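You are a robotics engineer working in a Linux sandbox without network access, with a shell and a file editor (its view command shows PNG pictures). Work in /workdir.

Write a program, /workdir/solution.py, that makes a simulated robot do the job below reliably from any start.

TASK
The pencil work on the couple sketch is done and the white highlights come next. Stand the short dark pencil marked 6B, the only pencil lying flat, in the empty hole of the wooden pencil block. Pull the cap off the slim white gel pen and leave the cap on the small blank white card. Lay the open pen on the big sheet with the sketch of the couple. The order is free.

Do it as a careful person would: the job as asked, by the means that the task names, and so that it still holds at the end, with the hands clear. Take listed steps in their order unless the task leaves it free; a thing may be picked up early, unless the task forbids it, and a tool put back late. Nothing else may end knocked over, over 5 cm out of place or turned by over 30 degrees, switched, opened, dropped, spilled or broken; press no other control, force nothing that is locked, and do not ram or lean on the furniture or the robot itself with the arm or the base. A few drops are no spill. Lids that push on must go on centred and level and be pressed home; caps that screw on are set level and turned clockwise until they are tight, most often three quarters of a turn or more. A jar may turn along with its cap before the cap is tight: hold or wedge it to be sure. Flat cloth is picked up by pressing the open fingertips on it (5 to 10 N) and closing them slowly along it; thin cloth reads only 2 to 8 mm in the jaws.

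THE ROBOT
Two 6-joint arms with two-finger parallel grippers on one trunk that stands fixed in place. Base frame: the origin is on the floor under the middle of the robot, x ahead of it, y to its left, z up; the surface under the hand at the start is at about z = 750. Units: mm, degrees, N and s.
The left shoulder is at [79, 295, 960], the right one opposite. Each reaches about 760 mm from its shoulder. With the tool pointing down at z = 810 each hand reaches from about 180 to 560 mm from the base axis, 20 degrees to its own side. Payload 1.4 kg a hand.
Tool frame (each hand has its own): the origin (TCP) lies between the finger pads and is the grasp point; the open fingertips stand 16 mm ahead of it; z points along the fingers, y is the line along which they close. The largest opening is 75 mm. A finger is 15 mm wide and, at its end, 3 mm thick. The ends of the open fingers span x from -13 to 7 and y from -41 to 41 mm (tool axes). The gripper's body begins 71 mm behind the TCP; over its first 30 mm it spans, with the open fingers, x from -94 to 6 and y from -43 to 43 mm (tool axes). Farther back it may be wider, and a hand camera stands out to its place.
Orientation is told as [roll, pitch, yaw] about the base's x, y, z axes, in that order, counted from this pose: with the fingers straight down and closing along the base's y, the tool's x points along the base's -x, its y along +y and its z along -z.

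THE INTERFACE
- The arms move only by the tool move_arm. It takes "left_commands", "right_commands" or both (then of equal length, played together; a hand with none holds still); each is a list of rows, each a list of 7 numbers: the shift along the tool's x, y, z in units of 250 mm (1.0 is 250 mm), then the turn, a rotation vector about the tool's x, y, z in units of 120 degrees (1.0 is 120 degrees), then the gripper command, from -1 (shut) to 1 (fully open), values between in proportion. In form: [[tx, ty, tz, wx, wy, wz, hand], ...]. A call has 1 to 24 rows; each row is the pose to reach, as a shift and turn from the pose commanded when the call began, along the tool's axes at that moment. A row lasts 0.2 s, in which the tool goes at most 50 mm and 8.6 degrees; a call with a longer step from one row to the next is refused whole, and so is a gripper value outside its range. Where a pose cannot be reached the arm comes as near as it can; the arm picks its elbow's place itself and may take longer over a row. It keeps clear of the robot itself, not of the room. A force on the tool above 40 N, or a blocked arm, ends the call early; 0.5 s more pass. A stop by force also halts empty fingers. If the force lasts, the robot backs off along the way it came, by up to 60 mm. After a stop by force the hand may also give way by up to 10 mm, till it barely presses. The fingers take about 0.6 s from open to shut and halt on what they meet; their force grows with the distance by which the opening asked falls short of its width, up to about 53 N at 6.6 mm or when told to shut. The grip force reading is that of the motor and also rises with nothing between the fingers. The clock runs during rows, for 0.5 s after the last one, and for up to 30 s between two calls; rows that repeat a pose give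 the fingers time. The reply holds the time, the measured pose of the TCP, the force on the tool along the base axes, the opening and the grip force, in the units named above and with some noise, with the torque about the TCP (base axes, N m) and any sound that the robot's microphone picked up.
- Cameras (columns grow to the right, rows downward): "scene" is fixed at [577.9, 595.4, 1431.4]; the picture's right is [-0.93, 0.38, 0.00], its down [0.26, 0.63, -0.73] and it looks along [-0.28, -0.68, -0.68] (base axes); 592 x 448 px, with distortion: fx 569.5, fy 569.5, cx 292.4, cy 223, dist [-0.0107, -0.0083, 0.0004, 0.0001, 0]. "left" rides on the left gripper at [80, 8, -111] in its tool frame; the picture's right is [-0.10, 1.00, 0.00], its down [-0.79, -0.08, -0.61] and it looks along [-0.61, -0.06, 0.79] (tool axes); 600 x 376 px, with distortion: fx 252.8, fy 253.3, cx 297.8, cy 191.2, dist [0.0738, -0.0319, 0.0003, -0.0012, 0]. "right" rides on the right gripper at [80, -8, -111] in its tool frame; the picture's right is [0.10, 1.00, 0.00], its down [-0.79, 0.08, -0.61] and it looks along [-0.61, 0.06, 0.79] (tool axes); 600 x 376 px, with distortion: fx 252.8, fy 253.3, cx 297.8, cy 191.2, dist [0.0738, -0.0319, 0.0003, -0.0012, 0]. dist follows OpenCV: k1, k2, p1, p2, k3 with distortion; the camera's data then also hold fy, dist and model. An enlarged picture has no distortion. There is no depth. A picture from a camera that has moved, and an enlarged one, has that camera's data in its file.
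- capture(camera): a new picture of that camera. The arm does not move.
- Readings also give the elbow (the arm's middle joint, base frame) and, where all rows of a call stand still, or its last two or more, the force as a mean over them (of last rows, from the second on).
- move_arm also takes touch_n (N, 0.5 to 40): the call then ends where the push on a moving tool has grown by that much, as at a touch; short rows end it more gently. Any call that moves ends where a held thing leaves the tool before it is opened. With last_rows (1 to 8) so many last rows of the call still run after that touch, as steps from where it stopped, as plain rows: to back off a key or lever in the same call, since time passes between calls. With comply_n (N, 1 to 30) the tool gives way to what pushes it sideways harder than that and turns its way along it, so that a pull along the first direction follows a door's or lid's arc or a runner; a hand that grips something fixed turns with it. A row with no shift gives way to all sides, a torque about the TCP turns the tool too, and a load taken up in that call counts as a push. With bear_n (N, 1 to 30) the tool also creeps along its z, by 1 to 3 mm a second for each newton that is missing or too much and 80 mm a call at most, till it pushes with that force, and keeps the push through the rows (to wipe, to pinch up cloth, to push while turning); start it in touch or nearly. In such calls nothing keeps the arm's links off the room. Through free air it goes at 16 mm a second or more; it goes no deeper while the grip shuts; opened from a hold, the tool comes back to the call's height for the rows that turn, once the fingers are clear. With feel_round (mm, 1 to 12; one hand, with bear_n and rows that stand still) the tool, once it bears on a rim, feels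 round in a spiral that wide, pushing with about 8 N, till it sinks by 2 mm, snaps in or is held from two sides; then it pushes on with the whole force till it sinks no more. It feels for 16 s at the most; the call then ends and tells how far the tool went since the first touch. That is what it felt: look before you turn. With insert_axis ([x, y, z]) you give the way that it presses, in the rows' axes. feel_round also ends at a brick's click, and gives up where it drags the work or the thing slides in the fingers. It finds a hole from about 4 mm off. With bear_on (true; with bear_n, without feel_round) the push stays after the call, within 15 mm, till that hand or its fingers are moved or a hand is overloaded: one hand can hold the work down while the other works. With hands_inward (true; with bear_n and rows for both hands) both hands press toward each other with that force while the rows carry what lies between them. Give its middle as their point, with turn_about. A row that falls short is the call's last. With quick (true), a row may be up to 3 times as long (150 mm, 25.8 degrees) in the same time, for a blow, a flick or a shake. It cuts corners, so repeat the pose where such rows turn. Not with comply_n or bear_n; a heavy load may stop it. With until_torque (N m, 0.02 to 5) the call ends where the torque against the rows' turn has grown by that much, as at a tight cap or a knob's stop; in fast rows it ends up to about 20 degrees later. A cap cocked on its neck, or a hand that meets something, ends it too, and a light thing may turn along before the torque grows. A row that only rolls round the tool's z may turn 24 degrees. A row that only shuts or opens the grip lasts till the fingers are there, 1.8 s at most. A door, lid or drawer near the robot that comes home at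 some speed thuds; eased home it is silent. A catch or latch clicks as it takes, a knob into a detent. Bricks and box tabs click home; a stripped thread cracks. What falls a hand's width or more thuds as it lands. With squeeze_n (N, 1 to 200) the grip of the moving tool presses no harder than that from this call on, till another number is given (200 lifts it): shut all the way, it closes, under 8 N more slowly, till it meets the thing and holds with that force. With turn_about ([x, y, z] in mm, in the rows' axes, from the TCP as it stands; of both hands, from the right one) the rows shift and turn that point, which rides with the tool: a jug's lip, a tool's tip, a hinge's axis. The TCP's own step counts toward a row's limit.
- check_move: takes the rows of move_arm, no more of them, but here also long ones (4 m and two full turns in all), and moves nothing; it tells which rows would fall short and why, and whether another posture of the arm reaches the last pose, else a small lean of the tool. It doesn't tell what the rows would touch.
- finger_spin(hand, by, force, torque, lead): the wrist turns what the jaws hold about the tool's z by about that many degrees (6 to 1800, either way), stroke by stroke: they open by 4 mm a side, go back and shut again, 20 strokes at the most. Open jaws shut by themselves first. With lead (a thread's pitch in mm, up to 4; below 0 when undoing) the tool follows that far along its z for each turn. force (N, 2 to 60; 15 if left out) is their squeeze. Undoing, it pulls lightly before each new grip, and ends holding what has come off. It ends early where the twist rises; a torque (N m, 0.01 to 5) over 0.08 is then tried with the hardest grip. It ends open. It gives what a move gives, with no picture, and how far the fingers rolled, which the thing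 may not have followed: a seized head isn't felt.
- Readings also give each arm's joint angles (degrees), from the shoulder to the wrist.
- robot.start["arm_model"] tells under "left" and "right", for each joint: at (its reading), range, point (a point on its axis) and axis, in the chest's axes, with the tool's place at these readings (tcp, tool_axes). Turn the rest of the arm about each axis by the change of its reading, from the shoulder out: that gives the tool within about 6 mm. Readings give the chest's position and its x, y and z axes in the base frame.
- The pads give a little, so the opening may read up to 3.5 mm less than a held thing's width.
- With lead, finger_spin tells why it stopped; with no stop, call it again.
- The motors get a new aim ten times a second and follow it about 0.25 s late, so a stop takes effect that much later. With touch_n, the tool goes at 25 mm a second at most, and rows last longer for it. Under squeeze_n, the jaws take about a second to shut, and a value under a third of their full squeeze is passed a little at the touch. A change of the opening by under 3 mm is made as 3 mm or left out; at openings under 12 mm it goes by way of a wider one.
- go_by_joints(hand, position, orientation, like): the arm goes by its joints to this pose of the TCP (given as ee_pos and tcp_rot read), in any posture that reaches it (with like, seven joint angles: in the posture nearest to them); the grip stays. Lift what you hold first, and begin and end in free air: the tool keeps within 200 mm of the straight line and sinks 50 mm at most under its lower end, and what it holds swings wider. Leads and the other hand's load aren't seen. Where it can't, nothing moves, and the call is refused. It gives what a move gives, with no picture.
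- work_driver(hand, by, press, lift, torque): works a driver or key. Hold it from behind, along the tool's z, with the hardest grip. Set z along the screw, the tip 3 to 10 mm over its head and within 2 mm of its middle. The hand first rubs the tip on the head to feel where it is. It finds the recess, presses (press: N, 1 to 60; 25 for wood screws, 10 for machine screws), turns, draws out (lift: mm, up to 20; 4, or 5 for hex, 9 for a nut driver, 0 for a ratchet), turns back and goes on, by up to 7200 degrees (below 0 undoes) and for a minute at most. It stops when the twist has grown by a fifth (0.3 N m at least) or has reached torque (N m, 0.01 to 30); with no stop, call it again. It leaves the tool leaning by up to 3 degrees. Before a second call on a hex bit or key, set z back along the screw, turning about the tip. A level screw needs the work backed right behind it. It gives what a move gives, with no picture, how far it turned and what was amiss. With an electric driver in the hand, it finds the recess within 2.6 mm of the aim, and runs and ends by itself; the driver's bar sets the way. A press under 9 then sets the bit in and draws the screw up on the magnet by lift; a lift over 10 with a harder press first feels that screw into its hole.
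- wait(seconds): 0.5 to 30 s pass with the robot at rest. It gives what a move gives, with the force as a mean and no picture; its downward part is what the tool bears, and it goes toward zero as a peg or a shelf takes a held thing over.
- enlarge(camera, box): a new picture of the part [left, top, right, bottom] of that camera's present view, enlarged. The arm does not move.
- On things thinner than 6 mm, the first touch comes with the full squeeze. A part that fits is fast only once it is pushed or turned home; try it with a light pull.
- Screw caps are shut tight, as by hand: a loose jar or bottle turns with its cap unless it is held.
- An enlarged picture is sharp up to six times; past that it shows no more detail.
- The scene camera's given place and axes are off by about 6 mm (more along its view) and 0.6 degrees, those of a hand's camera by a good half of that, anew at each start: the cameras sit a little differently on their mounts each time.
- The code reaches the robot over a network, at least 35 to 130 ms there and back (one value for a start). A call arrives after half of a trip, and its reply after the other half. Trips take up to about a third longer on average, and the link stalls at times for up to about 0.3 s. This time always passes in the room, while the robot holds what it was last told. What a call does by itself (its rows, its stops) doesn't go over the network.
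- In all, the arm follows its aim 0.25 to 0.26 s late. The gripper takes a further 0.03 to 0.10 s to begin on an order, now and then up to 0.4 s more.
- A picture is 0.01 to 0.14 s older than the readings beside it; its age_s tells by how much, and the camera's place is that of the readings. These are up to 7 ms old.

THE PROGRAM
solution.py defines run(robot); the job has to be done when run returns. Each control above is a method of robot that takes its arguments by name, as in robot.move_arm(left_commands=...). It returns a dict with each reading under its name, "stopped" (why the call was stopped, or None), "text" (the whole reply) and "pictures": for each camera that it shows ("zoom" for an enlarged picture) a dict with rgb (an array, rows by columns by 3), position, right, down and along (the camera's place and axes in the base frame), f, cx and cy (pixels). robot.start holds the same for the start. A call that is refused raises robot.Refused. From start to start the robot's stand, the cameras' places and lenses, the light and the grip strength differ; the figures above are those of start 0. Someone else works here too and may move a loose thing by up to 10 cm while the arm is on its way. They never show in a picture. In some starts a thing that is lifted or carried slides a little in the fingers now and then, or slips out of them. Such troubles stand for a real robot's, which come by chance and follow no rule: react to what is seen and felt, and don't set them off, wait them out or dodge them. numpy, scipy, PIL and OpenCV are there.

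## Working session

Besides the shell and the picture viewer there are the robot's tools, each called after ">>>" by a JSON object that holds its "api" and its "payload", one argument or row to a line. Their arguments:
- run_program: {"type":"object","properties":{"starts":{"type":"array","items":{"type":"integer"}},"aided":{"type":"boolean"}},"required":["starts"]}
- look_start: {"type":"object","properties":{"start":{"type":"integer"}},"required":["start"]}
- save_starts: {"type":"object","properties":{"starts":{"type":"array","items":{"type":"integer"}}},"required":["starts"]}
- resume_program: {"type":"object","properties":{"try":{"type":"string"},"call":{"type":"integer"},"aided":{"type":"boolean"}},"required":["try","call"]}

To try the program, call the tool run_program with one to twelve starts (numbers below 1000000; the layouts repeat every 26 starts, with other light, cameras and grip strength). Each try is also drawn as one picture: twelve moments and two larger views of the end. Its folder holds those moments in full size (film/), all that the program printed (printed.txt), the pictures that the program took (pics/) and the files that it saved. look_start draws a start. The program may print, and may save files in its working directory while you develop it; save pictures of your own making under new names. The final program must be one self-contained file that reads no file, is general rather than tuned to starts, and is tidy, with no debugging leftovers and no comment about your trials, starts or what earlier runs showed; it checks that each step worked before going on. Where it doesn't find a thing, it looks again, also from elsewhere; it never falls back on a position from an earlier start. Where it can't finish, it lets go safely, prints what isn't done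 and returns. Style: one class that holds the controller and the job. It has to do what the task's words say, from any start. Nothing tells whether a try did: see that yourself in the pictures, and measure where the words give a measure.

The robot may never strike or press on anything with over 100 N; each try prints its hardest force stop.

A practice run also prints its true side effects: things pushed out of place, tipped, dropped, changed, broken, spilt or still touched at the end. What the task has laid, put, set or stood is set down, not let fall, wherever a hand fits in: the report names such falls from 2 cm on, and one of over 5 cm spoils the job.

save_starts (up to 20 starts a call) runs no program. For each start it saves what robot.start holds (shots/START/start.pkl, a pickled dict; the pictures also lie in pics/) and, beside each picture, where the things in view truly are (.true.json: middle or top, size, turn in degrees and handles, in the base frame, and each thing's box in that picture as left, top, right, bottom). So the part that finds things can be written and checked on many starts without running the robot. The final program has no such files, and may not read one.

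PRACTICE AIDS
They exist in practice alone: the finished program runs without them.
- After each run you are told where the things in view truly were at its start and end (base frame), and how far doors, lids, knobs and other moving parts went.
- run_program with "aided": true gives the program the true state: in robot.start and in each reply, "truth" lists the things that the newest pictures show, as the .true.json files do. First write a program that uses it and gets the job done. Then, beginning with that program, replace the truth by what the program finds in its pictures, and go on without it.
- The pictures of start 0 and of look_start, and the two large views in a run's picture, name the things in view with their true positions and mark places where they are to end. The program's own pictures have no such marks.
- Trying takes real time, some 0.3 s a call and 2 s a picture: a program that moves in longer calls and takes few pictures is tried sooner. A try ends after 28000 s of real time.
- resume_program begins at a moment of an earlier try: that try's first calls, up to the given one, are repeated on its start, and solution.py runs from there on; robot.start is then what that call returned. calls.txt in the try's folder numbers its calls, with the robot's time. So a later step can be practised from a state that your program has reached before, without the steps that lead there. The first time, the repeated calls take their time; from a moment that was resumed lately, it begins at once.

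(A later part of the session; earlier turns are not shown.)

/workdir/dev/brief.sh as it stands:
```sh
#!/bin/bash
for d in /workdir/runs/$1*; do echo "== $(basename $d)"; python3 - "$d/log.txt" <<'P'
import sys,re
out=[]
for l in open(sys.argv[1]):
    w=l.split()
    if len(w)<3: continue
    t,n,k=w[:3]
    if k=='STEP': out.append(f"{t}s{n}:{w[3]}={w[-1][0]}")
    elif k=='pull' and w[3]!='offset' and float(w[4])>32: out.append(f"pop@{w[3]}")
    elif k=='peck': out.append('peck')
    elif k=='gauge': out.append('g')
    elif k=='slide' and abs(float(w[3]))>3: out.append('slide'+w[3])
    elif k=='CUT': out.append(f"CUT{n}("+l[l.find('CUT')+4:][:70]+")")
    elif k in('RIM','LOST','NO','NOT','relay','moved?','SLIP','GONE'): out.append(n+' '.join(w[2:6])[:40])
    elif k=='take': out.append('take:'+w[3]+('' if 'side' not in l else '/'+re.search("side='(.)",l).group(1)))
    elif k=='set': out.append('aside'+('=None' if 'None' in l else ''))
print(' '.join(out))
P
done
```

>>> {"api": "run_program", "payload": {
  "starts": [120,121,122,123,124,125,126,127,128,129,5003,77001]
}}

```text
start 120: the program ran to its end; ended at 202 s after 153 calls; force stops 0; side effects: none; picture: runs/017_start120/film.png
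truly, at the start (base frame, mm): drawing pencil middle [330.0, -50.0, 753.0], turned 0.0 degrees; hole 4 of the pencil block top [424.0, -200.0, 758.0], turned 0.0 degrees; gel pen middle [350.0, 100.0, 755.0], turned -90.0 degrees; sketch sheet middle [625.0, 8.0, 750.0], its own corners [[476.0, 113.0, 750.0], [477.0, -97.0, 750.0], [774.0, -97.0, 750.0], [773.0, 113.0, 750.0]], 100% lying open; drawing pencil middle [340.0, -200.0, 845.0], turned 11.0 degrees; drawing pencil middle [368.0, -200.0, 836.0], turned -7.0 degrees; drawing pencil middle [396.0, -200.0, 839.0], turned -12.0 degrees; drawing pencil middle [452.0, -200.0, 845.0], turned -1.0 degrees; drawing pencil middle [480.0, -200.0, 836.0], turned -1.0 degrees; pencil block middle [410.0, -200.0, 775.0], turned 0.0 degrees; pen cap middle [350.0, 43.0, 757.0], turned -90.0 degrees; small mount board middle [390.0, 280.0, 751.0], turned -90.0 degrees; block eraser middle [550.0, -275.0, 756.0], turned 10.0 degrees; battery eraser middle [584.0, -344.0, 759.0], turned -6.0 degrees; eraser button middle [604.0, -346.0, 769.0], slid to -0.0 (shut 0.0, open 2.0); kneaded eraser middle [665.0, -270.0, 756.0]
truly, at the end (base frame, mm): drawing pencil middle [424.0, -199.0, 816.0], turned -154.0 degrees; hole 4 of the pencil block top [424.0, -200.0, 758.0], turned 0.0 degrees; gel pen middle [587.0, 9.0, 755.0], turned -56.0 degrees; sketch sheet middle [625.0, 8.0, 750.0], its own corners [[476.0, 113.0, 750.0], [477.0, -97.0, 750.0], [774.0, -97.0, 750.0], [773.0, 113.0, 750.0]], 100% lying open; drawing pencil middle [340.0, -200.0, 845.0], turned 4.0 degrees; drawing pencil middle [368.0, -200.0, 836.0], turned 14.0 degrees; drawing pencil middle [396.0, -200.0, 839.0], turned 1.0 degrees; pen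 cap middle [385.0, 274.0, 759.0], turned -149.0 degrees; small mount board middle [390.0, 280.0, 751.0], turned -90.0 degrees; drawing pencil middle [452.0, -200.0, 845.0], turned 5.0 degrees; drawing pencil middle [480.0, -200.0, 836.0], turned 9.0 degrees; pencil block middle [410.0, -200.0, 775.0], turned 0.0 degrees; block eraser middle [550.0, -275.0, 756.0], turned 10.0 degrees; battery eraser middle [584.0, -344.0, 759.0], turned -6.0 degrees; eraser button middle [604.0, -346.0, 769.0], slid to -0.0 (shut 0.0, open 2.0); sandpaper lead pointer middle [590.0, -425.0, 754.0], turned 3.0 degrees
truly, parts that move: eraser button slides from 0 (shut) to 2 (open) mm: -0 at the start, -0 to -0 on the way, -0 at the end; eraser nib turns from 0 (shut) to 360 (open) degrees: -0 at the start, -0 to -0 on the way, -0 at the end

start 121: the program ran to its end; ended at 180 s after 140 calls; force stops 0; side effects: none; picture: runs/017_start121/film.png
truly, at the start (base frame, mm): drawing pencil middle [280.0, 0.0, 753.0], turned 0.0 degrees; hole 4 of the pencil block top [374.0, -150.0, 758.0], turned 0.0 degrees; gel pen middle [300.0, 150.0, 755.0], turned -90.0 degrees; sketch sheet middle [575.0, 58.0, 750.0], its own corners [[426.0, 162.0, 750.0], [427.0, -48.0, 750.0], [724.0, -47.0, 750.0], [723.0, 163.0, 750.0]], 100% lying open; drawing pencil middle [290.0, -150.0, 845.0], turned 11.0 degrees; drawing pencil middle [318.0, -150.0, 836.0], turned -7.0 degrees; drawing pencil middle [346.0, -150.0, 839.0], turned -12.0 degrees; drawing pencil middle [402.0, -150.0, 845.0], turned -1.0 degrees; drawing pencil middle [430.0, -150.0, 836.0], turned -1.0 degrees; pencil block middle [360.0, -150.0, 775.0], turned 0.0 degrees; pen cap middle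 [300.0, 93.0, 757.0], turned -90.0 degrees; small mount board middle [340.0, 330.0, 751.0], turned -90.0 degrees; block eraser middle [500.0, -225.0, 756.0], turned 10.0 degrees; battery eraser middle [533.0, -294.0, 759.0], turned -6.0 degrees; eraser button middle [554.0, -297.0, 769.0], slid to -0.0 (shut 0.0, open 2.0); blending brush middle [595.0, 215.0, 754.0], turned -179.0 degrees
truly, at the end (base frame, mm): drawing pencil middle [374.0, -150.0, 816.0], turned -87.0 degrees; hole 4 of the pencil block top [374.0, -150.0, 758.0], turned 0.0 degrees; gel pen middle [574.0, 57.0, 755.0], turned -43.0 degrees; sketch sheet middle [575.0, 58.0, 750.0], its own corners [[426.0, 162.0, 750.0], [427.0, -48.0, 750.0], [724.0, -47.0, 750.0], [723.0, 163.0, 750.0]], 100% lying open; pen cap middle [342.0, 339.0, 759.0], turned -152.0 degrees; small mount board middle [340.0, 330.0, 751.0], turned -90.0 degrees; drawing pencil middle [290.0, -150.0, 845.0], turned 4.0 degrees; drawing pencil middle [318.0, -150.0, 836.0], turned -1.0 degrees; drawing pencil middle [346.0, -150.0, 839.0], turned 6.0 degrees; drawing pencil middle [402.0, -150.0, 845.0], turned 2.0 degrees; drawing pencil middle [430.0, -150.0, 836.0], turned 12.0 degrees; pencil block middle [360.0, -150.0, 775.0], turned 0.0 degrees; battery eraser middle [533.0, -294.0, 759.0], turned -6.0 degrees; block eraser middle [500.0, -225.0, 756.0], turned 10.0 degrees; eraser button middle [554.0, -297.0, 769.0], slid to -0.0 (shut 0.0, open 2.0); sandpaper lead pointer middle [540.0, -375.0, 754.0], turned 3.0 degrees
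truly, parts that move: eraser button slides from 0 (shut) to 2 (open) mm: -0 at the start, -0 to -0 on the way, -0 at the end; eraser nib turns from 0 (shut) to 360 (open) degrees: -0 at the start, -0 to -0 on the way, -0 at the end

start 122: the program ran to its end; ended at 189 s after 138 calls; force stops 0; side effects: none; picture: runs/017_start122/film.png
truly, at the start (base frame, mm): drawing pencil middle [330.0, -50.0, 753.0], turned 0.0 degrees; hole 4 of the pencil block top [424.0, -200.0, 758.0], turned 0.0 degrees; gel pen middle [350.0, 100.0, 755.0], turned -90.0 degrees; sketch sheet middle [625.0, 8.0, 750.0], its own corners [[476.0, 113.0, 750.0], [477.0, -97.0, 750.0], [774.0, -97.0, 750.0], [773.0, 113.0, 750.0]], 100% lying open; drawing pencil middle [340.0, -200.0, 845.0], turned 11.0 degrees; drawing pencil middle [368.0, -200.0, 836.0], turned -7.0 degrees; drawing pencil middle [396.0, -200.0, 839.0], turned -12.0 degrees; drawing pencil middle [452.0, -200.0, 845.0], turned -1.0 degrees; pen cap middle [350.0, 43.0, 757.0], turned -90.0 degrees; drawing pencil middle [480.0, -200.0, 836.0], turned -1.0 degrees; pencil block middle [410.0, -200.0, 775.0], turned 0.0 degrees; small mount board middle [390.0, 280.0, 751.0], turned -90.0 degrees; block eraser middle [550.0, -275.0, 756.0], turned 10.0 degrees; blending brush middle [645.0, 165.0, 754.0], turned -179.0 degrees; blending stump middle [661.0, 154.0, 755.0], turned 180.0 degrees; battery eraser middle [584.0, -344.0, 759.0], turned -6.0 degrees
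truly, at the end (base frame, mm): drawing pencil middle [423.0, -198.0, 816.0], turned 105.0 degrees; hole 4 of the pencil block top [424.0, -200.0, 758.0], turned 0.0 degrees; gel pen middle [586.0, 8.0, 755.0], turned -45.0 degrees; sketch sheet middle [624.0, 8.0, 750.0], its own corners [[476.0, 113.0, 750.0], [476.0, -97.0, 750.0], [773.0, -97.0, 750.0], [773.0, 113.0, 750.0]], 100% lying open; drawing pencil middle [340.0, -200.0, 845.0], turned -3.0 degrees; drawing pencil middle [368.0, -200.0, 836.0], turned 9.0 degrees; drawing pencil middle [396.0, -200.0, 839.0], turned -2.0 degrees; pen cap middle [386.0, 278.0, 759.0], turned 180.0 degrees; drawing pencil middle [452.0, -200.0, 845.0], turned 2.0 degrees; small mount board middle [390.0, 280.0, 751.0], turned -90.0 degrees; drawing pencil middle [480.0, -200.0, 836.0], turned -4.0 degrees; pencil block middle [410.0, -200.0, 775.0], turned 0.0 degrees; block eraser middle [550.0, -275.0, 756.0], turned 10.0 degrees; battery eraser middle [584.0, -344.0, 759.0], turned -6.0 degrees; eraser button middle [604.0, -346.0, 769.0], slid to -0.0 (shut 0.0, open 2.0); sandpaper lead pointer middle [590.0, -425.0, 754.0], turned 3.0 degrees
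truly, parts that move: eraser button slides from 0 (shut) to 2 (open) mm: -0 at the start, -0 to -0 on the way, -0 at the end; eraser nib turns from 0 (shut) to 360 (open) degrees: -0 at the start, -0 to -0 on the way, -0 at the end

start 123: the program ran to its end; ended at 182 s after 132 calls; force stops 0; side effects: none; picture: runs/017_start123/film.png
truly, at the start (base frame, mm): drawing pencil middle [280.0, 0.0, 753.0], turned 0.0 degrees; hole 4 of the pencil block top [374.0, -150.0, 758.0], turned 0.0 degrees; gel pen middle [300.0, 150.0, 755.0], turned -90.0 degrees; sketch sheet middle [575.0, 58.0, 750.0], its own corners [[426.0, 162.0, 750.0], [427.0, -48.0, 750.0], [724.0, -47.0, 750.0], [723.0, 163.0, 750.0]], 100% lying open; drawing pencil middle [290.0, -150.0, 845.0], turned 11.0 degrees; pen cap middle [300.0, 93.0, 757.0], turned -90.0 degrees; drawing pencil middle [318.0, -150.0, 836.0], turned -7.0 degrees; drawing pencil middle [346.0, -150.0, 839.0], turned -12.0 degrees; drawing pencil middle [402.0, -150.0, 845.0], turned -1.0 degrees; drawing pencil middle [430.0, -150.0, 836.0], turned -1.0 degrees; pencil block middle [360.0, -150.0, 775.0], turned 0.0 degrees; small mount board middle [340.0, 330.0, 751.0], turned -90.0 degrees; blending brush middle [595.0, 215.0, 754.0], turned -179.0 degrees; blending stump middle [611.0, 204.0, 755.0], turned 180.0 degrees; block eraser middle [500.0, -225.0, 756.0], turned 10.0 degrees; paper slip middle [622.0, -55.0, 750.0], its own corners [[650.0, -49.0, 750.0], [593.0, -50.0, 750.0], [593.0, -60.0, 750.0], [650.0, -60.0, 750.0]], 100% lying open
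truly, at the end (base frame, mm): drawing pencil middle [375.0, -151.0, 816.0], turned -90.0 degrees; hole 4 of the pencil block top [374.0, -151.0, 758.0], turned -1.0 degrees; gel pen middle [575.0, 57.0, 755.0], turned -43.0 degrees; sketch sheet middle [575.0, 58.0, 750.0], its own corners [[426.0, 162.0, 750.0], [427.0, -48.0, 750.0], [724.0, -47.0, 750.0], [723.0, 163.0, 750.0]], 100% lying open; pen cap middle [339.0, 336.0, 759.0], turned -152.0 degrees; small mount board middle [340.0, 330.0, 751.0], turned -90.0 degrees; drawing pencil middle [290.0, -151.0, 845.0], turned 1.0 degrees; drawing pencil middle [318.0, -151.0, 836.0], turned 11.0 degrees; drawing pencil middle [346.0, -151.0, 839.0], turned -7.0 degrees; drawing pencil middle [402.0, -152.0, 845.0], turned 18.0 degrees; drawing pencil middle [430.0, -152.0, 836.0], turned 3.0 degrees; pencil block middle [360.0, -151.0, 775.0], turned -1.0 degrees; battery eraser middle [533.0, -294.0, 759.0], turned -6.0 degrees; block eraser middle [500.0, -225.0, 756.0], turned 10.0 degrees; eraser button middle [554.0, -297.0, 769.0], slid to -0.0 (shut 0.0, open 2.0); sandpaper lead pointer middle [540.0, -375.0, 754.0], turned 3.0 degrees
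truly, parts that move: eraser button slides from 0 (shut) to 2 (open) mm: -0 at the start, -0 to -0 on the way, -0 at the end; eraser nib turns from 0 (shut) to 360 (open) degrees: -0 at the start, -0 to -0 on the way, -0 at the end

start 124: the program ran to its end; ended at 201 s after 155 calls; force stops 0; side effects: none; picture: runs/017_start124/film.png
truly, at the start (base frame, mm): drawing pencil middle [330.0, -50.0, 753.0], turned 0.0 degrees; hole 4 of the pencil block top [424.0, -200.0, 758.0], turned 0.0 degrees; gel pen middle [350.0, 100.0, 755.0], turned -90.0 degrees; sketch sheet middle [625.0, 8.0, 750.0], its own corners [[476.0, 112.0, 750.0], [477.0, -98.0, 750.0], [774.0, -97.0, 750.0], [773.0, 113.0, 750.0]], 100% lying open; drawing pencil middle [340.0, -200.0, 845.0], turned 11.0 degrees; drawing pencil middle [368.0, -200.0, 836.0], turned -7.0 degrees; drawing pencil middle [396.0, -200.0, 839.0], turned -12.0 degrees; drawing pencil middle [452.0, -200.0, 845.0], turned -1.0 degrees; drawing pencil middle [480.0, -200.0, 836.0], turned -1.0 degrees; pencil block middle [410.0, -200.0, 775.0], turned 0.0 degrees; pen cap middle [350.0, 43.0, 757.0], turned -90.0 degrees; small mount board middle [390.0, 280.0, 751.0], turned -90.0 degrees; block eraser middle [550.0, -275.0, 756.0], turned 10.0 degrees; battery eraser middle [583.0, -344.0, 759.0], turned -6.0 degrees; eraser button middle [604.0, -347.0, 769.0], slid to -0.0 (shut 0.0, open 2.0); blue artificial flower bunch middle [697.0, -142.0, 784.0], turned -90.0 degrees
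truly, at the end (base frame, mm): drawing pencil middle [423.0, -199.0, 816.0], turned 121.0 degrees; hole 4 of the pencil block top [424.0, -200.0, 758.0], turned 0.0 degrees; gel pen middle [587.0, 7.0, 755.0], turned -55.0 degrees; sketch sheet middle [625.0, 8.0, 750.0], its own corners [[476.0, 112.0, 750.0], [477.0, -98.0, 750.0], [774.0, -97.0, 750.0], [773.0, 113.0, 750.0]], 100% lying open; drawing pencil middle [340.0, -200.0, 845.0], turned 9.0 degrees; drawing pencil middle [368.0, -200.0, 836.0], turned 3.0 degrees; drawing pencil middle [396.0, -200.0, 839.0], turned -3.0 degrees; drawing pencil middle [452.0, -200.0, 845.0], turned -5.0 degrees; pen cap middle [386.0, 278.0, 759.0], turned 179.0 degrees; drawing pencil middle [480.0, -200.0, 836.0], turned 5.0 degrees; small mount board middle [390.0, 280.0, 751.0], turned -90.0 degrees; pencil block middle [410.0, -200.0, 775.0], turned 0.0 degrees; block eraser middle [550.0, -275.0, 756.0], turned 10.0 degrees; battery eraser middle [583.0, -344.0, 759.0], turned -6.0 degrees; eraser button middle [604.0, -347.0, 769.0], slid to -0.0 (shut 0.0, open 2.0); sandpaper lead pointer middle [590.0, -425.0, 754.0], turned 3.0 degrees
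truly, parts that move: eraser button slides from 0 (shut) to 2 (open) mm: -0 at the start, -0 to -0 on the way, -0 at the end; eraser nib turns from 0 (shut) to 360 (open) degrees: -0 at the start, -0 to -0 on the way, -0 at the end

start 125: the program ran to its end; ended at 202 s after 149 calls; force stops 0; side effects: none; picture: runs/017_start125/film.png
truly, at the start (base frame, mm): drawing pencil middle [330.0, -50.0, 753.0], turned 0.0 degrees; hole 4 of the pencil block top [424.0, -200.0, 758.0], turned 0.0 degrees; gel pen middle [350.0, 100.0, 755.0], turned -90.0 degrees; sketch sheet middle [625.0, 8.0, 750.0], its own corners [[476.0, 113.0, 750.0], [477.0, -97.0, 750.0], [774.0, -97.0, 750.0], [773.0, 113.0, 750.0]], 100% lying open; drawing pencil middle [396.0, -200.0, 839.0], turned -12.0 degrees; drawing pencil middle [340.0, -200.0, 845.0], turned 11.0 degrees; drawing pencil middle [368.0, -200.0, 836.0], turned -7.0 degrees; drawing pencil middle [452.0, -200.0, 845.0], turned -1.0 degrees; drawing pencil middle [480.0, -200.0, 836.0], turned -1.0 degrees; pencil block middle [410.0, -200.0, 775.0], turned 0.0 degrees; pen cap middle [350.0, 43.0, 757.0], turned -90.0 degrees; small mount board middle [390.0, 280.0, 751.0], turned -90.0 degrees; block eraser middle [550.0, -275.0, 756.0], turned 10.0 degrees; battery eraser middle [584.0, -344.0, 759.0], turned -6.0 degrees; eraser button middle [604.0, -346.0, 769.0], slid to -0.0 (shut 0.0, open 2.0); kneaded eraser middle [665.0, -270.0, 756.0]
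truly, at the end (base frame, mm): drawing pencil middle [425.0, -197.0, 816.0], turned 138.0 degrees; hole 4 of the pencil block top [426.0, -198.0, 758.0], turned 0.0 degrees; gel pen middle [587.0, 8.0, 755.0], turned -54.0 degrees; sketch sheet middle [624.0, 9.0, 750.0], its own corners [[475.0, 113.0, 750.0], [476.0, -97.0, 750.0], [773.0, -96.0, 750.0], [772.0, 114.0, 750.0]], 100% lying open; drawing pencil middle [342.0, -198.0, 845.0], turned 5.0 degrees; drawing pencil middle [370.0, -198.0, 836.0], turned 5.0 degrees; drawing pencil middle [398.0, -198.0, 839.0], turned -2.0 degrees; drawing pencil middle [455.0, -198.0, 845.0], turned 5.0 degrees; pen cap middle [388.0, 275.0, 759.0], turned -49.0 degrees; small mount board middle [390.0, 280.0, 751.0], turned -90.0 degrees; drawing pencil middle [483.0, -198.0, 836.0], turned -5.0 degrees; pencil block middle [412.0, -198.0, 775.0], turned 0.0 degrees; block eraser middle [550.0, -275.0, 756.0], turned 10.0 degrees; battery eraser middle [584.0, -344.0, 759.0], turned -6.0 degrees; eraser button middle [604.0, -346.0, 769.0], slid to -0.0 (shut 0.0, open 2.0); sandpaper lead pointer middle [590.0, -425.0, 754.0], turned 3.0 degrees
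truly, parts that move: eraser button slides from 0 (shut) to 2 (open) mm: -0 at the start, -0 to -0 on the way, -0 at the end; eraser nib turns from 0 (shut) to 360 (open) degrees: -0 at the start, -0 to -0 on the way, -0 at the end

start 126: the program ran to its end; ended at 203 s after 158 calls; force stops 0; side effects: none; picture: runs/017_start126/film.png
truly, at the start (base frame, mm): drawing pencil middle [330.0, -50.0, 753.0], turned 0.0 degrees; hole 4 of the pencil block top [424.0, -200.0, 758.0], turned 0.0 degrees; gel pen middle [350.0, 100.0, 755.0], turned -90.0 degrees; sketch sheet middle [625.0, 8.0, 750.0], its own corners [[476.0, 112.0, 750.0], [477.0, -98.0, 750.0], [774.0, -97.0, 750.0], [773.0, 113.0, 750.0]], 100% lying open; drawing pencil middle [340.0, -200.0, 845.0], turned 11.0 degrees; drawing pencil middle [368.0, -200.0, 836.0], turned -7.0 degrees; drawing pencil middle [396.0, -200.0, 839.0], turned -12.0 degrees; drawing pencil middle [452.0, -200.0, 845.0], turned -1.0 degrees; pen cap middle [350.0, 43.0, 757.0], turned -90.0 degrees; drawing pencil middle [480.0, -200.0, 836.0], turned -1.0 degrees; pencil block middle [410.0, -200.0, 775.0], turned 0.0 degrees; small mount board middle [390.0, 280.0, 751.0], turned -90.0 degrees; block eraser middle [550.0, -275.0, 756.0], turned 10.0 degrees; blending brush middle [645.0, 165.0, 754.0], turned -179.0 degrees; blending stump middle [661.0, 154.0, 755.0], turned 180.0 degrees; battery eraser middle [583.0, -344.0, 759.0], turned -6.0 degrees
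truly, at the end (base frame, mm): drawing pencil middle [424.0, -199.0, 816.0], turned -164.0 degrees; hole 4 of the pencil block top [424.0, -200.0, 758.0], turned 0.0 degrees; gel pen middle [584.0, 7.0, 755.0], turned -28.0 degrees; sketch sheet middle [621.0, 7.0, 750.0], its own corners [[470.0, 110.0, 750.0], [474.0, -100.0, 750.0], [771.0, -95.0, 750.0], [767.0, 115.0, 750.0]], 100% lying open; drawing pencil middle [340.0, -200.0, 845.0], turned 8.0 degrees; drawing pencil middle [368.0, -200.0, 836.0], turned 1.0 degrees; drawing pencil middle [396.0, -200.0, 839.0], turned 1.0 degrees; drawing pencil middle [452.0, -200.0, 845.0], turned 9.0 degrees; pen cap middle [386.0, 279.0, 759.0], turned -178.0 degrees; small mount board middle [390.0, 280.0, 751.0], turned -90.0 degrees; drawing pencil middle [480.0, -200.0, 836.0], turned 8.0 degrees; pencil block middle [410.0, -200.0, 775.0], turned 0.0 degrees; block eraser middle [550.0, -275.0, 756.0], turned 10.0 degrees; battery eraser middle [583.0, -344.0, 759.0], turned -6.0 degrees; eraser button middle [604.0, -347.0, 769.0], slid to -0.0 (shut 0.0, open 2.0); sandpaper lead pointer middle [590.0, -425.0, 754.0], turned 3.0 degrees
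truly, parts that move: eraser button slides from 0 (shut) to 2 (open) mm: -0 at the start, -0 to -0 on the way, -0 at the end; eraser nib turns from 0 (shut) to 360 (open) degrees: -0 at the start, -0 to -0 on the way, -0 at the end

start 127: the program ran to its end; ended at 208 s after 189 calls; force stops 0; side effects: none; picture: runs/017_start127/film.png
truly, at the start (base frame, mm): drawing pencil middle [330.0, -50.0, 753.0], turned 0.0 degrees; hole 4 of the pencil block top [424.0, -200.0, 758.0], turned 0.0 degrees; gel pen middle [350.0, 100.0, 755.0], turned -90.0 degrees; sketch sheet middle [625.0, 8.0, 750.0], its own corners [[476.0, 113.0, 750.0], [477.0, -97.0, 750.0], [774.0, -97.0, 750.0], [773.0, 113.0, 750.0]], 100% lying open; drawing pencil middle [340.0, -200.0, 845.0], turned 11.0 degrees; drawing pencil middle [368.0, -200.0, 836.0], turned -7.0 degrees; drawing pencil middle [396.0, -200.0, 839.0], turned -12.0 degrees; drawing pencil middle [452.0, -200.0, 845.0], turned -1.0 degrees; drawing pencil middle [480.0, -200.0, 836.0], turned -1.0 degrees; pencil block middle [410.0, -200.0, 775.0], turned 0.0 degrees; pen cap middle [350.0, 43.0, 757.0], turned -90.0 degrees; block eraser middle [550.0, -275.0, 756.0], turned 10.0 degrees; small mount board middle [390.0, 280.0, 751.0], turned -90.0 degrees; battery eraser middle [584.0, -344.0, 759.0], turned -6.0 degrees; eraser button middle [604.0, -346.0, 769.0], slid to -0.0 (shut 0.0, open 2.0); kneaded eraser middle [665.0, -270.0, 756.0]
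truly, at the end (base frame, mm): drawing pencil middle [425.0, -199.0, 816.0], turned 18.0 degrees; hole 4 of the pencil block top [424.0, -199.0, 758.0], turned 0.0 degrees; gel pen middle [588.0, 7.0, 755.0], turned -60.0 degrees; sketch sheet middle [625.0, 8.0, 750.0], its own corners [[476.0, 113.0, 750.0], [477.0, -97.0, 750.0], [774.0, -97.0, 750.0], [773.0, 113.0, 750.0]], 100% lying open; drawing pencil middle [340.0, -200.0, 845.0], turned 11.0 degrees; drawing pencil middle [368.0, -200.0, 836.0], turned 9.0 degrees; drawing pencil middle [396.0, -199.0, 839.0], turned 4.0 degrees; pen cap middle [385.0, 282.0, 759.0], turned -91.0 degrees; drawing pencil middle [452.0, -199.0, 845.0], turned 7.0 degrees; small mount board middle [390.0, 280.0, 751.0], turned -90.0 degrees; drawing pencil middle [480.0, -199.0, 836.0], turned 5.0 degrees; pencil block middle [410.0, -199.0, 775.0], turned 0.0 degrees; block eraser middle [550.0, -275.0, 756.0], turned 10.0 degrees; battery eraser middle [584.0, -344.0, 759.0], turned -6.0 degrees; eraser button middle [604.0, -346.0, 769.0], slid to -0.0 (shut 0.0, open 2.0); sandpaper lead pointer middle [590.0, -425.0, 754.0], turned 3.0 degrees
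truly, parts that move: eraser button slides from 0 (shut) to 2 (open) mm: -0 at the start, -0 to -0 on the way, -0 at the end; eraser nib turns from 0 (shut) to 360 (open) degrees: -0 at the start, -0 to -0 on the way, -0 at the end

start 128: the program ran to its end; ended at 198 s after 159 calls; force stops 0; side effects: none; picture: runs/017_start128/film.png
truly, at the start (base frame, mm): drawing pencil middle [330.0, -50.0, 753.0], turned 0.0 degrees; hole 4 of the pencil block top [424.0, -200.0, 758.0], turned 0.0 degrees; gel pen middle [350.0, 100.0, 755.0], turned -90.0 degrees; sketch sheet middle [625.0, 8.0, 750.0], its own corners [[476.0, 112.0, 750.0], [477.0, -98.0, 750.0], [774.0, -97.0, 750.0], [773.0, 113.0, 750.0]], 100% lying open; drawing pencil middle [340.0, -200.0, 845.0], turned 11.0 degrees; drawing pencil middle [368.0, -200.0, 836.0], turned -7.0 degrees; drawing pencil middle [396.0, -200.0, 839.0], turned -12.0 degrees; pen cap middle [350.0, 43.0, 757.0], turned -90.0 degrees; drawing pencil middle [452.0, -200.0, 845.0], turned -1.0 degrees; drawing pencil middle [480.0, -200.0, 836.0], turned -1.0 degrees; pencil block middle [410.0, -200.0, 775.0], turned 0.0 degrees; small mount board middle [390.0, 280.0, 751.0], turned -90.0 degrees; block eraser middle [550.0, -275.0, 756.0], turned 10.0 degrees; blending brush middle [645.0, 165.0, 754.0], turned -179.0 degrees; blending stump middle [661.0, 154.0, 755.0], turned 180.0 degrees; battery eraser middle [583.0, -344.0, 759.0], turned -6.0 degrees
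truly, at the end (base frame, mm): drawing pencil middle [424.0, -201.0, 816.0], turned -29.0 degrees; hole 4 of the pencil block top [424.0, -200.0, 758.0], turned 0.0 degrees; gel pen middle [587.0, 8.0, 755.0], turned -50.0 degrees; sketch sheet middle [624.0, 8.0, 750.0], its own corners [[475.0, 112.0, 750.0], [476.0, -98.0, 750.0], [773.0, -96.0, 750.0], [772.0, 114.0, 750.0]], 100% lying open; drawing pencil middle [340.0, -200.0, 845.0], turned 4.0 degrees; drawing pencil middle [368.0, -200.0, 836.0], turned 8.0 degrees; drawing pencil middle [396.0, -200.0, 839.0], turned 8.0 degrees; drawing pencil middle [452.0, -200.0, 845.0], turned 8.0 degrees; small mount board middle [390.0, 280.0, 751.0], turned -90.0 degrees; drawing pencil middle [480.0, -200.0, 836.0], turned 6.0 degrees; pencil block middle [410.0, -200.0, 775.0], turned 0.0 degrees; block eraser middle [550.0, -275.0, 756.0], turned 10.0 degrees; battery eraser middle [583.0, -344.0, 759.0], turned -6.0 degrees; eraser button middle [604.0, -347.0, 769.0], slid to -0.0 (shut 0.0, open 2.0); sandpaper lead pointer middle [590.0, -425.0, 754.0], turned 3.0 degrees; eraser nib middle [645.0, -351.0, 759.0], turned to -0.0 degrees (shut 0.0, open 360.0)
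truly, parts that move: eraser button slides from 0 (shut) to 2 (open) mm: -0 at the start, -0 to -0 on the way, -0 at the end; eraser nib turns from 0 (shut) to 360 (open) degrees: -0 at the start, -0 to -0 on the way, -0 at the end

start 129: the program ran to its end; ended at 194 s after 157 calls; force stops 0; side effects: none; picture: runs/017_start129/film.png
truly, at the start (base frame, mm): drawing pencil middle [330.0, -50.0, 753.0], turned 0.0 degrees; hole 4 of the pencil block top [424.0, -200.0, 758.0], turned 0.0 degrees; gel pen middle [350.0, 100.0, 755.0], turned -90.0 degrees; sketch sheet middle [625.0, 8.0, 750.0], its own corners [[476.0, 113.0, 750.0], [477.0, -97.0, 750.0], [774.0, -97.0, 750.0], [773.0, 113.0, 750.0]], 100% lying open; drawing pencil middle [340.0, -200.0, 845.0], turned 11.0 degrees; drawing pencil middle [368.0, -200.0, 836.0], turned -7.0 degrees; drawing pencil middle [396.0, -200.0, 839.0], turned -12.0 degrees; drawing pencil middle [452.0, -200.0, 845.0], turned -1.0 degrees; drawing pencil middle [480.0, -200.0, 836.0], turned -1.0 degrees; pencil block middle [410.0, -200.0, 775.0], turned 0.0 degrees; pen cap middle [350.0, 43.0, 757.0], turned -90.0 degrees; small mount board middle [390.0, 280.0, 751.0], turned -90.0 degrees; block eraser middle [550.0, -275.0, 756.0], turned 10.0 degrees; battery eraser middle [584.0, -344.0, 759.0], turned -6.0 degrees; eraser button middle [604.0, -346.0, 769.0], slid to -0.0 (shut 0.0, open 2.0); kneaded eraser middle [665.0, -270.0, 756.0]
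truly, at the end (base frame, mm): drawing pencil middle [423.0, -200.0, 816.0], turned 153.0 degrees; hole 4 of the pencil block top [424.0, -200.0, 758.0], turned 0.0 degrees; gel pen middle [586.0, 8.0, 755.0], turned -53.0 degrees; sketch sheet middle [625.0, 8.0, 750.0], its own corners [[476.0, 113.0, 750.0], [477.0, -97.0, 750.0], [774.0, -97.0, 750.0], [773.0, 113.0, 750.0]], 100% lying open; drawing pencil middle [340.0, -200.0, 845.0], turned 11.0 degrees; drawing pencil middle [368.0, -200.0, 836.0], turned 0.0 degrees; drawing pencil middle [396.0, -200.0, 839.0], turned 2.0 degrees; drawing pencil middle [452.0, -200.0, 845.0], turned 5.0 degrees; pen cap middle [387.0, 278.0, 759.0], turned -178.0 degrees; small mount board middle [390.0, 280.0, 751.0], turned -90.0 degrees; drawing pencil middle [480.0, -200.0, 836.0], turned 3.0 degrees; pencil block middle [410.0, -200.0, 775.0], turned 0.0 degrees; block eraser middle [550.0, -275.0, 756.0], turned 10.0 degrees; battery eraser middle [584.0, -344.0, 759.0], turned -6.0 degrees; eraser button middle [604.0, -346.0, 769.0], slid to -0.0 (shut 0.0, open 2.0); sandpaper lead pointer middle [590.0, -425.0, 754.0], turned 3.0 degrees
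truly, parts that move: eraser button slides from 0 (shut) to 2 (open) mm: -0 at the start, -0 to -0 on the way, -0 at the end; eraser nib turns from 0 (shut) to 360 (open) degrees: -0 at the start, -0 to -0 on the way, -0 at the end

start 5003: the program ran to its end; ended at 205 s after 160 calls; force stops 0; side effects: none; picture: runs/017_start5003/film.png
truly, at the start (base frame, mm): drawing pencil middle [330.0, -50.0, 753.0], turned 0.0 degrees; hole 4 of the pencil block top [424.0, -200.0, 758.0], turned 0.0 degrees; gel pen middle [350.0, 100.0, 755.0], turned -90.0 degrees; sketch sheet middle [625.0, 8.0, 750.0], its own corners [[476.0, 113.0, 750.0], [477.0, -97.0, 750.0], [774.0, -97.0, 750.0], [773.0, 113.0, 750.0]], 100% lying open; drawing pencil middle [341.0, -201.0, 846.0], turned -35.0 degrees; drawing pencil middle [368.0, -200.0, 836.0], turned -6.0 degrees; drawing pencil middle [396.0, -200.0, 839.0], turned -3.0 degrees; drawing pencil middle [452.0, -200.0, 845.0], turned -3.0 degrees; drawing pencil middle [480.0, -200.0, 836.0], turned 8.0 degrees; pencil block middle [410.0, -200.0, 775.0], turned 0.0 degrees; pen cap middle [350.0, 43.0, 757.0], turned -90.0 degrees; small mount board middle [390.0, 280.0, 751.0], turned -90.0 degrees; block eraser middle [550.0, -275.0, 756.0], turned 10.0 degrees; battery eraser middle [584.0, -344.0, 759.0], turned -6.0 degrees; right desk drawer middle [400.0, -370.0, 654.0], slid to 0.0 (shut 0.0, open 330.0); eraser button middle [604.0, -346.0, 769.0], slid to -0.0 (shut 0.0, open 2.0)
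truly, at the end (base frame, mm): drawing pencil middle [424.0, -199.0, 816.0], turned 21.0 degrees; hole 4 of the pencil block top [424.0, -200.0, 758.0], turned 0.0 degrees; gel pen middle [584.0, 8.0, 755.0], turned -53.0 degrees; sketch sheet middle [620.0, 8.0, 750.0], its own corners [[468.0, 109.0, 750.0], [474.0, -101.0, 750.0], [771.0, -92.0, 750.0], [765.0, 118.0, 750.0]], 100% lying open; drawing pencil middle [340.0, -200.0, 845.0], turned -3.0 degrees; drawing pencil middle [368.0, -200.0, 836.0], turned 8.0 degrees; drawing pencil middle [396.0, -200.0, 839.0], turned 4.0 degrees; drawing pencil middle [452.0, -200.0, 845.0], turned 10.0 degrees; pen cap middle [390.0, 279.0, 759.0], turned -87.0 degrees; small mount board middle [390.0, 280.0, 751.0], turned -90.0 degrees; drawing pencil middle [480.0, -200.0, 836.0], turned 15.0 degrees; pencil block middle [410.0, -200.0, 775.0], turned 0.0 degrees; block eraser middle [550.0, -275.0, 756.0], turned 10.0 degrees; left desk drawer middle [400.0, 370.0, 654.0], slid to 0.0 (shut 0.0, open 330.0); right desk drawer middle [400.0, -370.0, 654.0], slid to 0.0 (shut 0.0, open 330.0); battery eraser middle [584.0, -344.0, 759.0], turned -6.0 degrees
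truly, parts that move: right desk drawer slides from 0 (shut) to 330 (open) mm: 0 at the start, 0 to 0 on the way, 0 at the end; eraser button slides from 0 (shut) to 2 (open) mm: -0 at the start, -0 to -0 on the way, -0 at the end; eraser nib turns from 0 (shut) to 360 (open) degrees: -0 at the start, -0 to -0 on the way, -0 at the end; left desk drawer slides from 0 (shut) to 330 (open) mm: 0 at the start, 0 to 0 on the way, 0 at the end

start 77001: the program ran to its end; ended at 206 s after 144 calls; force stops 0; side effects: none; picture: runs/017_start77001/film.png
truly, at the start (base frame, mm): drawing pencil middle [280.0, 0.0, 753.0], turned 0.0 degrees; hole 4 of the pencil block top [374.0, -150.0, 758.0], turned 0.0 degrees; gel pen middle [300.0, 150.0, 755.0], turned -90.0 degrees; sketch sheet middle [575.0, 58.0, 750.0], its own corners [[426.0, 162.0, 750.0], [427.0, -48.0, 750.0], [724.0, -47.0, 750.0], [723.0, 163.0, 750.0]], 100% lying open; drawing pencil middle [290.0, -150.0, 845.0], turned 11.0 degrees; drawing pencil middle [318.0, -150.0, 836.0], turned -7.0 degrees; drawing pencil middle [346.0, -150.0, 839.0], turned -12.0 degrees; drawing pencil middle [402.0, -150.0, 845.0], turned -1.0 degrees; drawing pencil middle [430.0, -150.0, 836.0], turned -1.0 degrees; pencil block middle [360.0, -150.0, 775.0], turned 0.0 degrees; pen cap middle [300.0, 93.0, 757.0], turned -90.0 degrees; block eraser middle [500.0, -225.0, 756.0], turned 10.0 degrees; small mount board middle [340.0, 330.0, 751.0], turned -90.0 degrees; battery eraser middle [533.0, -294.0, 759.0], turned -6.0 degrees; eraser button middle [554.0, -297.0, 769.0], slid to -0.0 (shut 0.0, open 2.0); blue artificial flower bunch middle [647.0, -92.0, 784.0], turned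 -90.0 degrees
truly, at the end (base frame, mm): drawing pencil middle [376.0, -154.0, 816.0], turned -90.0 degrees; hole 4 of the pencil block top [375.0, -154.0, 758.0], turned -1.0 degrees; gel pen middle [574.0, 58.0, 755.0], turned -34.0 degrees; sketch sheet middle [575.0, 58.0, 750.0], its own corners [[426.0, 162.0, 750.0], [427.0, -48.0, 750.0], [724.0, -47.0, 750.0], [723.0, 163.0, 750.0]], 100% lying open; pen cap middle [352.0, 340.0, 759.0], turned -170.0 degrees; small mount board middle [340.0, 330.0, 751.0], turned -90.0 degrees; drawing pencil middle [291.0, -152.0, 845.0], turned -4.0 degrees; drawing pencil middle [319.0, -153.0, 836.0], turned -1.0 degrees; drawing pencil middle [347.0, -153.0, 839.0], turned -1.0 degrees; drawing pencil middle [403.0, -154.0, 845.0], turned -3.0 degrees; drawing pencil middle [431.0, -154.0, 836.0], turned 2.0 degrees; pencil block middle [361.0, -153.0, 775.0], turned -1.0 degrees; battery eraser middle [533.0, -294.0, 759.0], turned -6.0 degrees; block eraser middle [500.0, -225.0, 756.0], turned 10.0 degrees; eraser button middle [554.0, -297.0, 769.0], slid to -0.0 (shut 0.0, open 2.0); sandpaper lead pointer middle [540.0, -375.0, 754.0], turned 3.0 degrees
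truly, parts that move: eraser button slides from 0 (shut) to 2 (open) mm: -0 at the start, -0 to -0 on the way, -0 at the end; eraser nib turns from 0 (shut) to 360 (open) degrees: -0 at the start, -0 to -0 on the way, -0 at the end
```

```bash
cd /workdir && dev/brief.sh 017; tail -22 runs/017_start128/log.txt | cut -c1-200; cat runs/017_start*/printed.txt; ls runs/017_start128/film
```

```text
== 017_start120
#5moved? card 57.35 56.54 #5moved? sheet 57.35 32.50 #5moved? block 57.35 39.61 take:pencil/r #13moved? card 68.98 11.86 #13moved? sheet 36.86 44.56 #13moved? block 36.86 60.86 slide4.33 #17moved? card 64.19 5.46 #17moved? sheet 30.46 32.06 #17moved? block 30.46 62.17 g peck #20RIM [0.7 1.4 0.1] g g peck 73s#29:stand=T take:capped/l pop@17.00 aside 122s#34:pull=T 140s#36:lay=T take:cap/l 189s#42:leave=T 189s#44:stand=T 189s#44:pull=T 197s#45:lay=T
== 017_start121
take:pencil/l g g peck 74s#24:stand=T take:capped/l pop@17.00 aside 122s#29:pull=T 141s#31:lay=T take:cap/l 172s#36:leave=T 172s#38:stand=T 172s#38:pull=T 175s#39:lay=T
== 017_start122
take:pencil/r g g peck 77s#24:stand=T take:capped/l pop@14.00 aside 127s#29:pull=T 144s#31:lay=T take:cap/l 177s#37:leave=T 177s#39:stand=T 177s#39:pull=T 182s#40:lay=T
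== 017_start123
take:pencil/l g peck 61s#21:stand=T take:capped/l pop@17.00 aside 118s#26:pull=T 140s#31:lay=T take:cap/l 176s#36:leave=T 176s#38:stand=T 176s#38:pull=T 179s#39:lay=T
== 017_start124
take:pencil/r g peck #20RIM [-0.7 0.6 -0.6] g g peck 84s#29:stand=T take:capped/l pop@20.00 aside 139s#34:pull=T 158s#36:lay=T take:cap/l 194s#42:leave=T 194s#44:stand=T 194s#44:pull=T 197s#45:lay=T
== 017_start125
take:pencil/r g peck 73s#22:stand=T take:capped/l pop@20.00 aside 132s#27:pull=T 153s#29:lay=T take:cap/l 189s#34:leave=T 189s#36:stand=T 189s#36:pull=T 197s#37:lay=T
== 017_start126
take:pencil/r g peck #21RIM [ 2.5 0.8 g g peck 87s#30:stand=T take:capped/l pop@17.00 aside 138s#35:pull=T 158s#37:lay=T take:cap/l 190s#42:leave=T 190s#44:stand=T 190s#44:pull=T 198s#45:lay=T
== 017_start127
take:pencil/r g g peck #23RIM [ 1.7 0.4 g g peck #31RIM [ 1.2 1. g peck g g peck 95s#44:stand=T take:capped/l pop@28.00 aside 150s#49:pull=T 168s#51:lay=T take:cap/l 200s#56:leave=T 200s#58:stand=T 200s#58:pull=T 203s#59:lay=T
== 017_start128
take:pencil/r g peck #21RIM [-1.1 2.7 -0.1] g g peck 82s#30:stand=T take:capped/l CUT#35(stopped in row 2 (right hand): the arm was blocked; the commanded pose) pop@20.00 aside 138s#35:pull=T 156s#37:lay=T take:cap/l 187s#42:leave=T 187s#44:stand=T 187s#44:pull=T 195s#45:lay=T
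== 017_start129
take:pencil/r g g peck #24RIM [0.9 3. 0.3] g g peck 80s#33:stand=T take:capped/l pop@14.00 aside 136s#38:pull=T 156s#40:lay=T take:cap/l 188s#45:leave=T 188s#47:stand=T 188s#47:pull=T 190s#48:lay=T
== 017_start5003
take:pencil/r g g peck #24RIM [-1.1 4.7 -0.4] g g peck 84s#33:stand=T take:capped/l pop@20.00 aside 138s#38:pull=T 158s#40:lay=T take:cap/l 191s#48:leave=T 191s#50:stand=T 191s#50:pull=T 200s#51:lay=T
== 017_start77001
take:pencil/l g peck 81s#22:stand=T take:capped/l pop@28.00 aside 144s#27:pull=T 163s#29:lay=T take:cap/l 197s#35:leave=T 197s#37:stand=T 197s#37:pull=T 201s#38:lay=T
179 #41   down left -5.00 [ 5.6 -1.8  8.5] [-0.3 -0.6 -0.4] [-1.7, -0.2, 1.5]
180 #41   down left 0.00 [ 2.2 -0.1  3.4] [-0.3 -0.6 -0.2] [-0.5, -0.9, 2.8]
183 #41 vantage left [ 11.3  24.7 346.6] 1.39
183 #41 travel left route 0 to [413.7 252.2 966.5] [ 21.4  -7.  119.9  40.  103.2 -97.1] needed [27. 27.]
187 #42 reg left {'card': 1.0, 'sheet': 0.93} cost 3.08 d [ 0.3 -0.1  0.4]
187 #42   white [388.  282.6 755.5] 159.99 size 36.45 [14.8 18.2 18.9 19.  19.2 19.7 21.  20.8 19.3 18.2 16.2 12.6]
187 #42   white [579.3  16.4 755.5] 119.77 size 142.83 [13.9 19.3 24.4 24.9 24.1 22.6 22.3 21.1 20.3 18.7 18.4 16.1]
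187 #42 located cap [388.  282.6 755.5] -20.01
187 #42 STEP leave the cap on the card True
187 #43 reg left {'card': 1.0, 'sheet': 0.94} cost 2.04 d [-0.   0.  -0.2]
187 #43 stands? [-0.  0. -0. -0. -0. -0.]
187 #44 reg right {'sheet': 0.64, 'block': 0.59} cost 4.83 d [ 0.3  0.7 -0.2]
187 #44 stands? [-0.4 -0.4 -0.4 -0.4 -0.4 -0.4]
187 #44 STEP stand the pencil in the block True
187 #44 STEP pull the cap off the pen True
187 #44 vantage left [-105.5   75.9  276.5] 1.13
187 #44 travel left route 0 to [566.8  60.9 923.1] [10.3 40.2 84.2 14.9 50.1 89.4] needed [27. 27.]
195 #45 reg left {'sheet': 0.67} cost 2.86 d [-0.6 -0.3 -0.2]
195 #45   white [578.1  16.9 755.5] 119.13 size 146.65 [12.2 16.4 13.4 11.4 19.7 21.5 19.4 17.7 19.5 18.9 18.7 17.2]
195 #45 located pen [578.1  16.9 755.5] 119.13
195 #45 STEP lay the open pen on the sheet True
195 #45 travel left route 0 to [ 303.5  366.8 1006.1] [-15.  -8. 102.  70.  90.   0.] needed [27. 27.]
00_0s.png
01_16s.png
02_27s.png
03_46s.png
04_64s.png
05_74s.png
06_95s.png
07_106s.png
08_126s.png
09_150s.png
10_173s.png
11_198s.png
```

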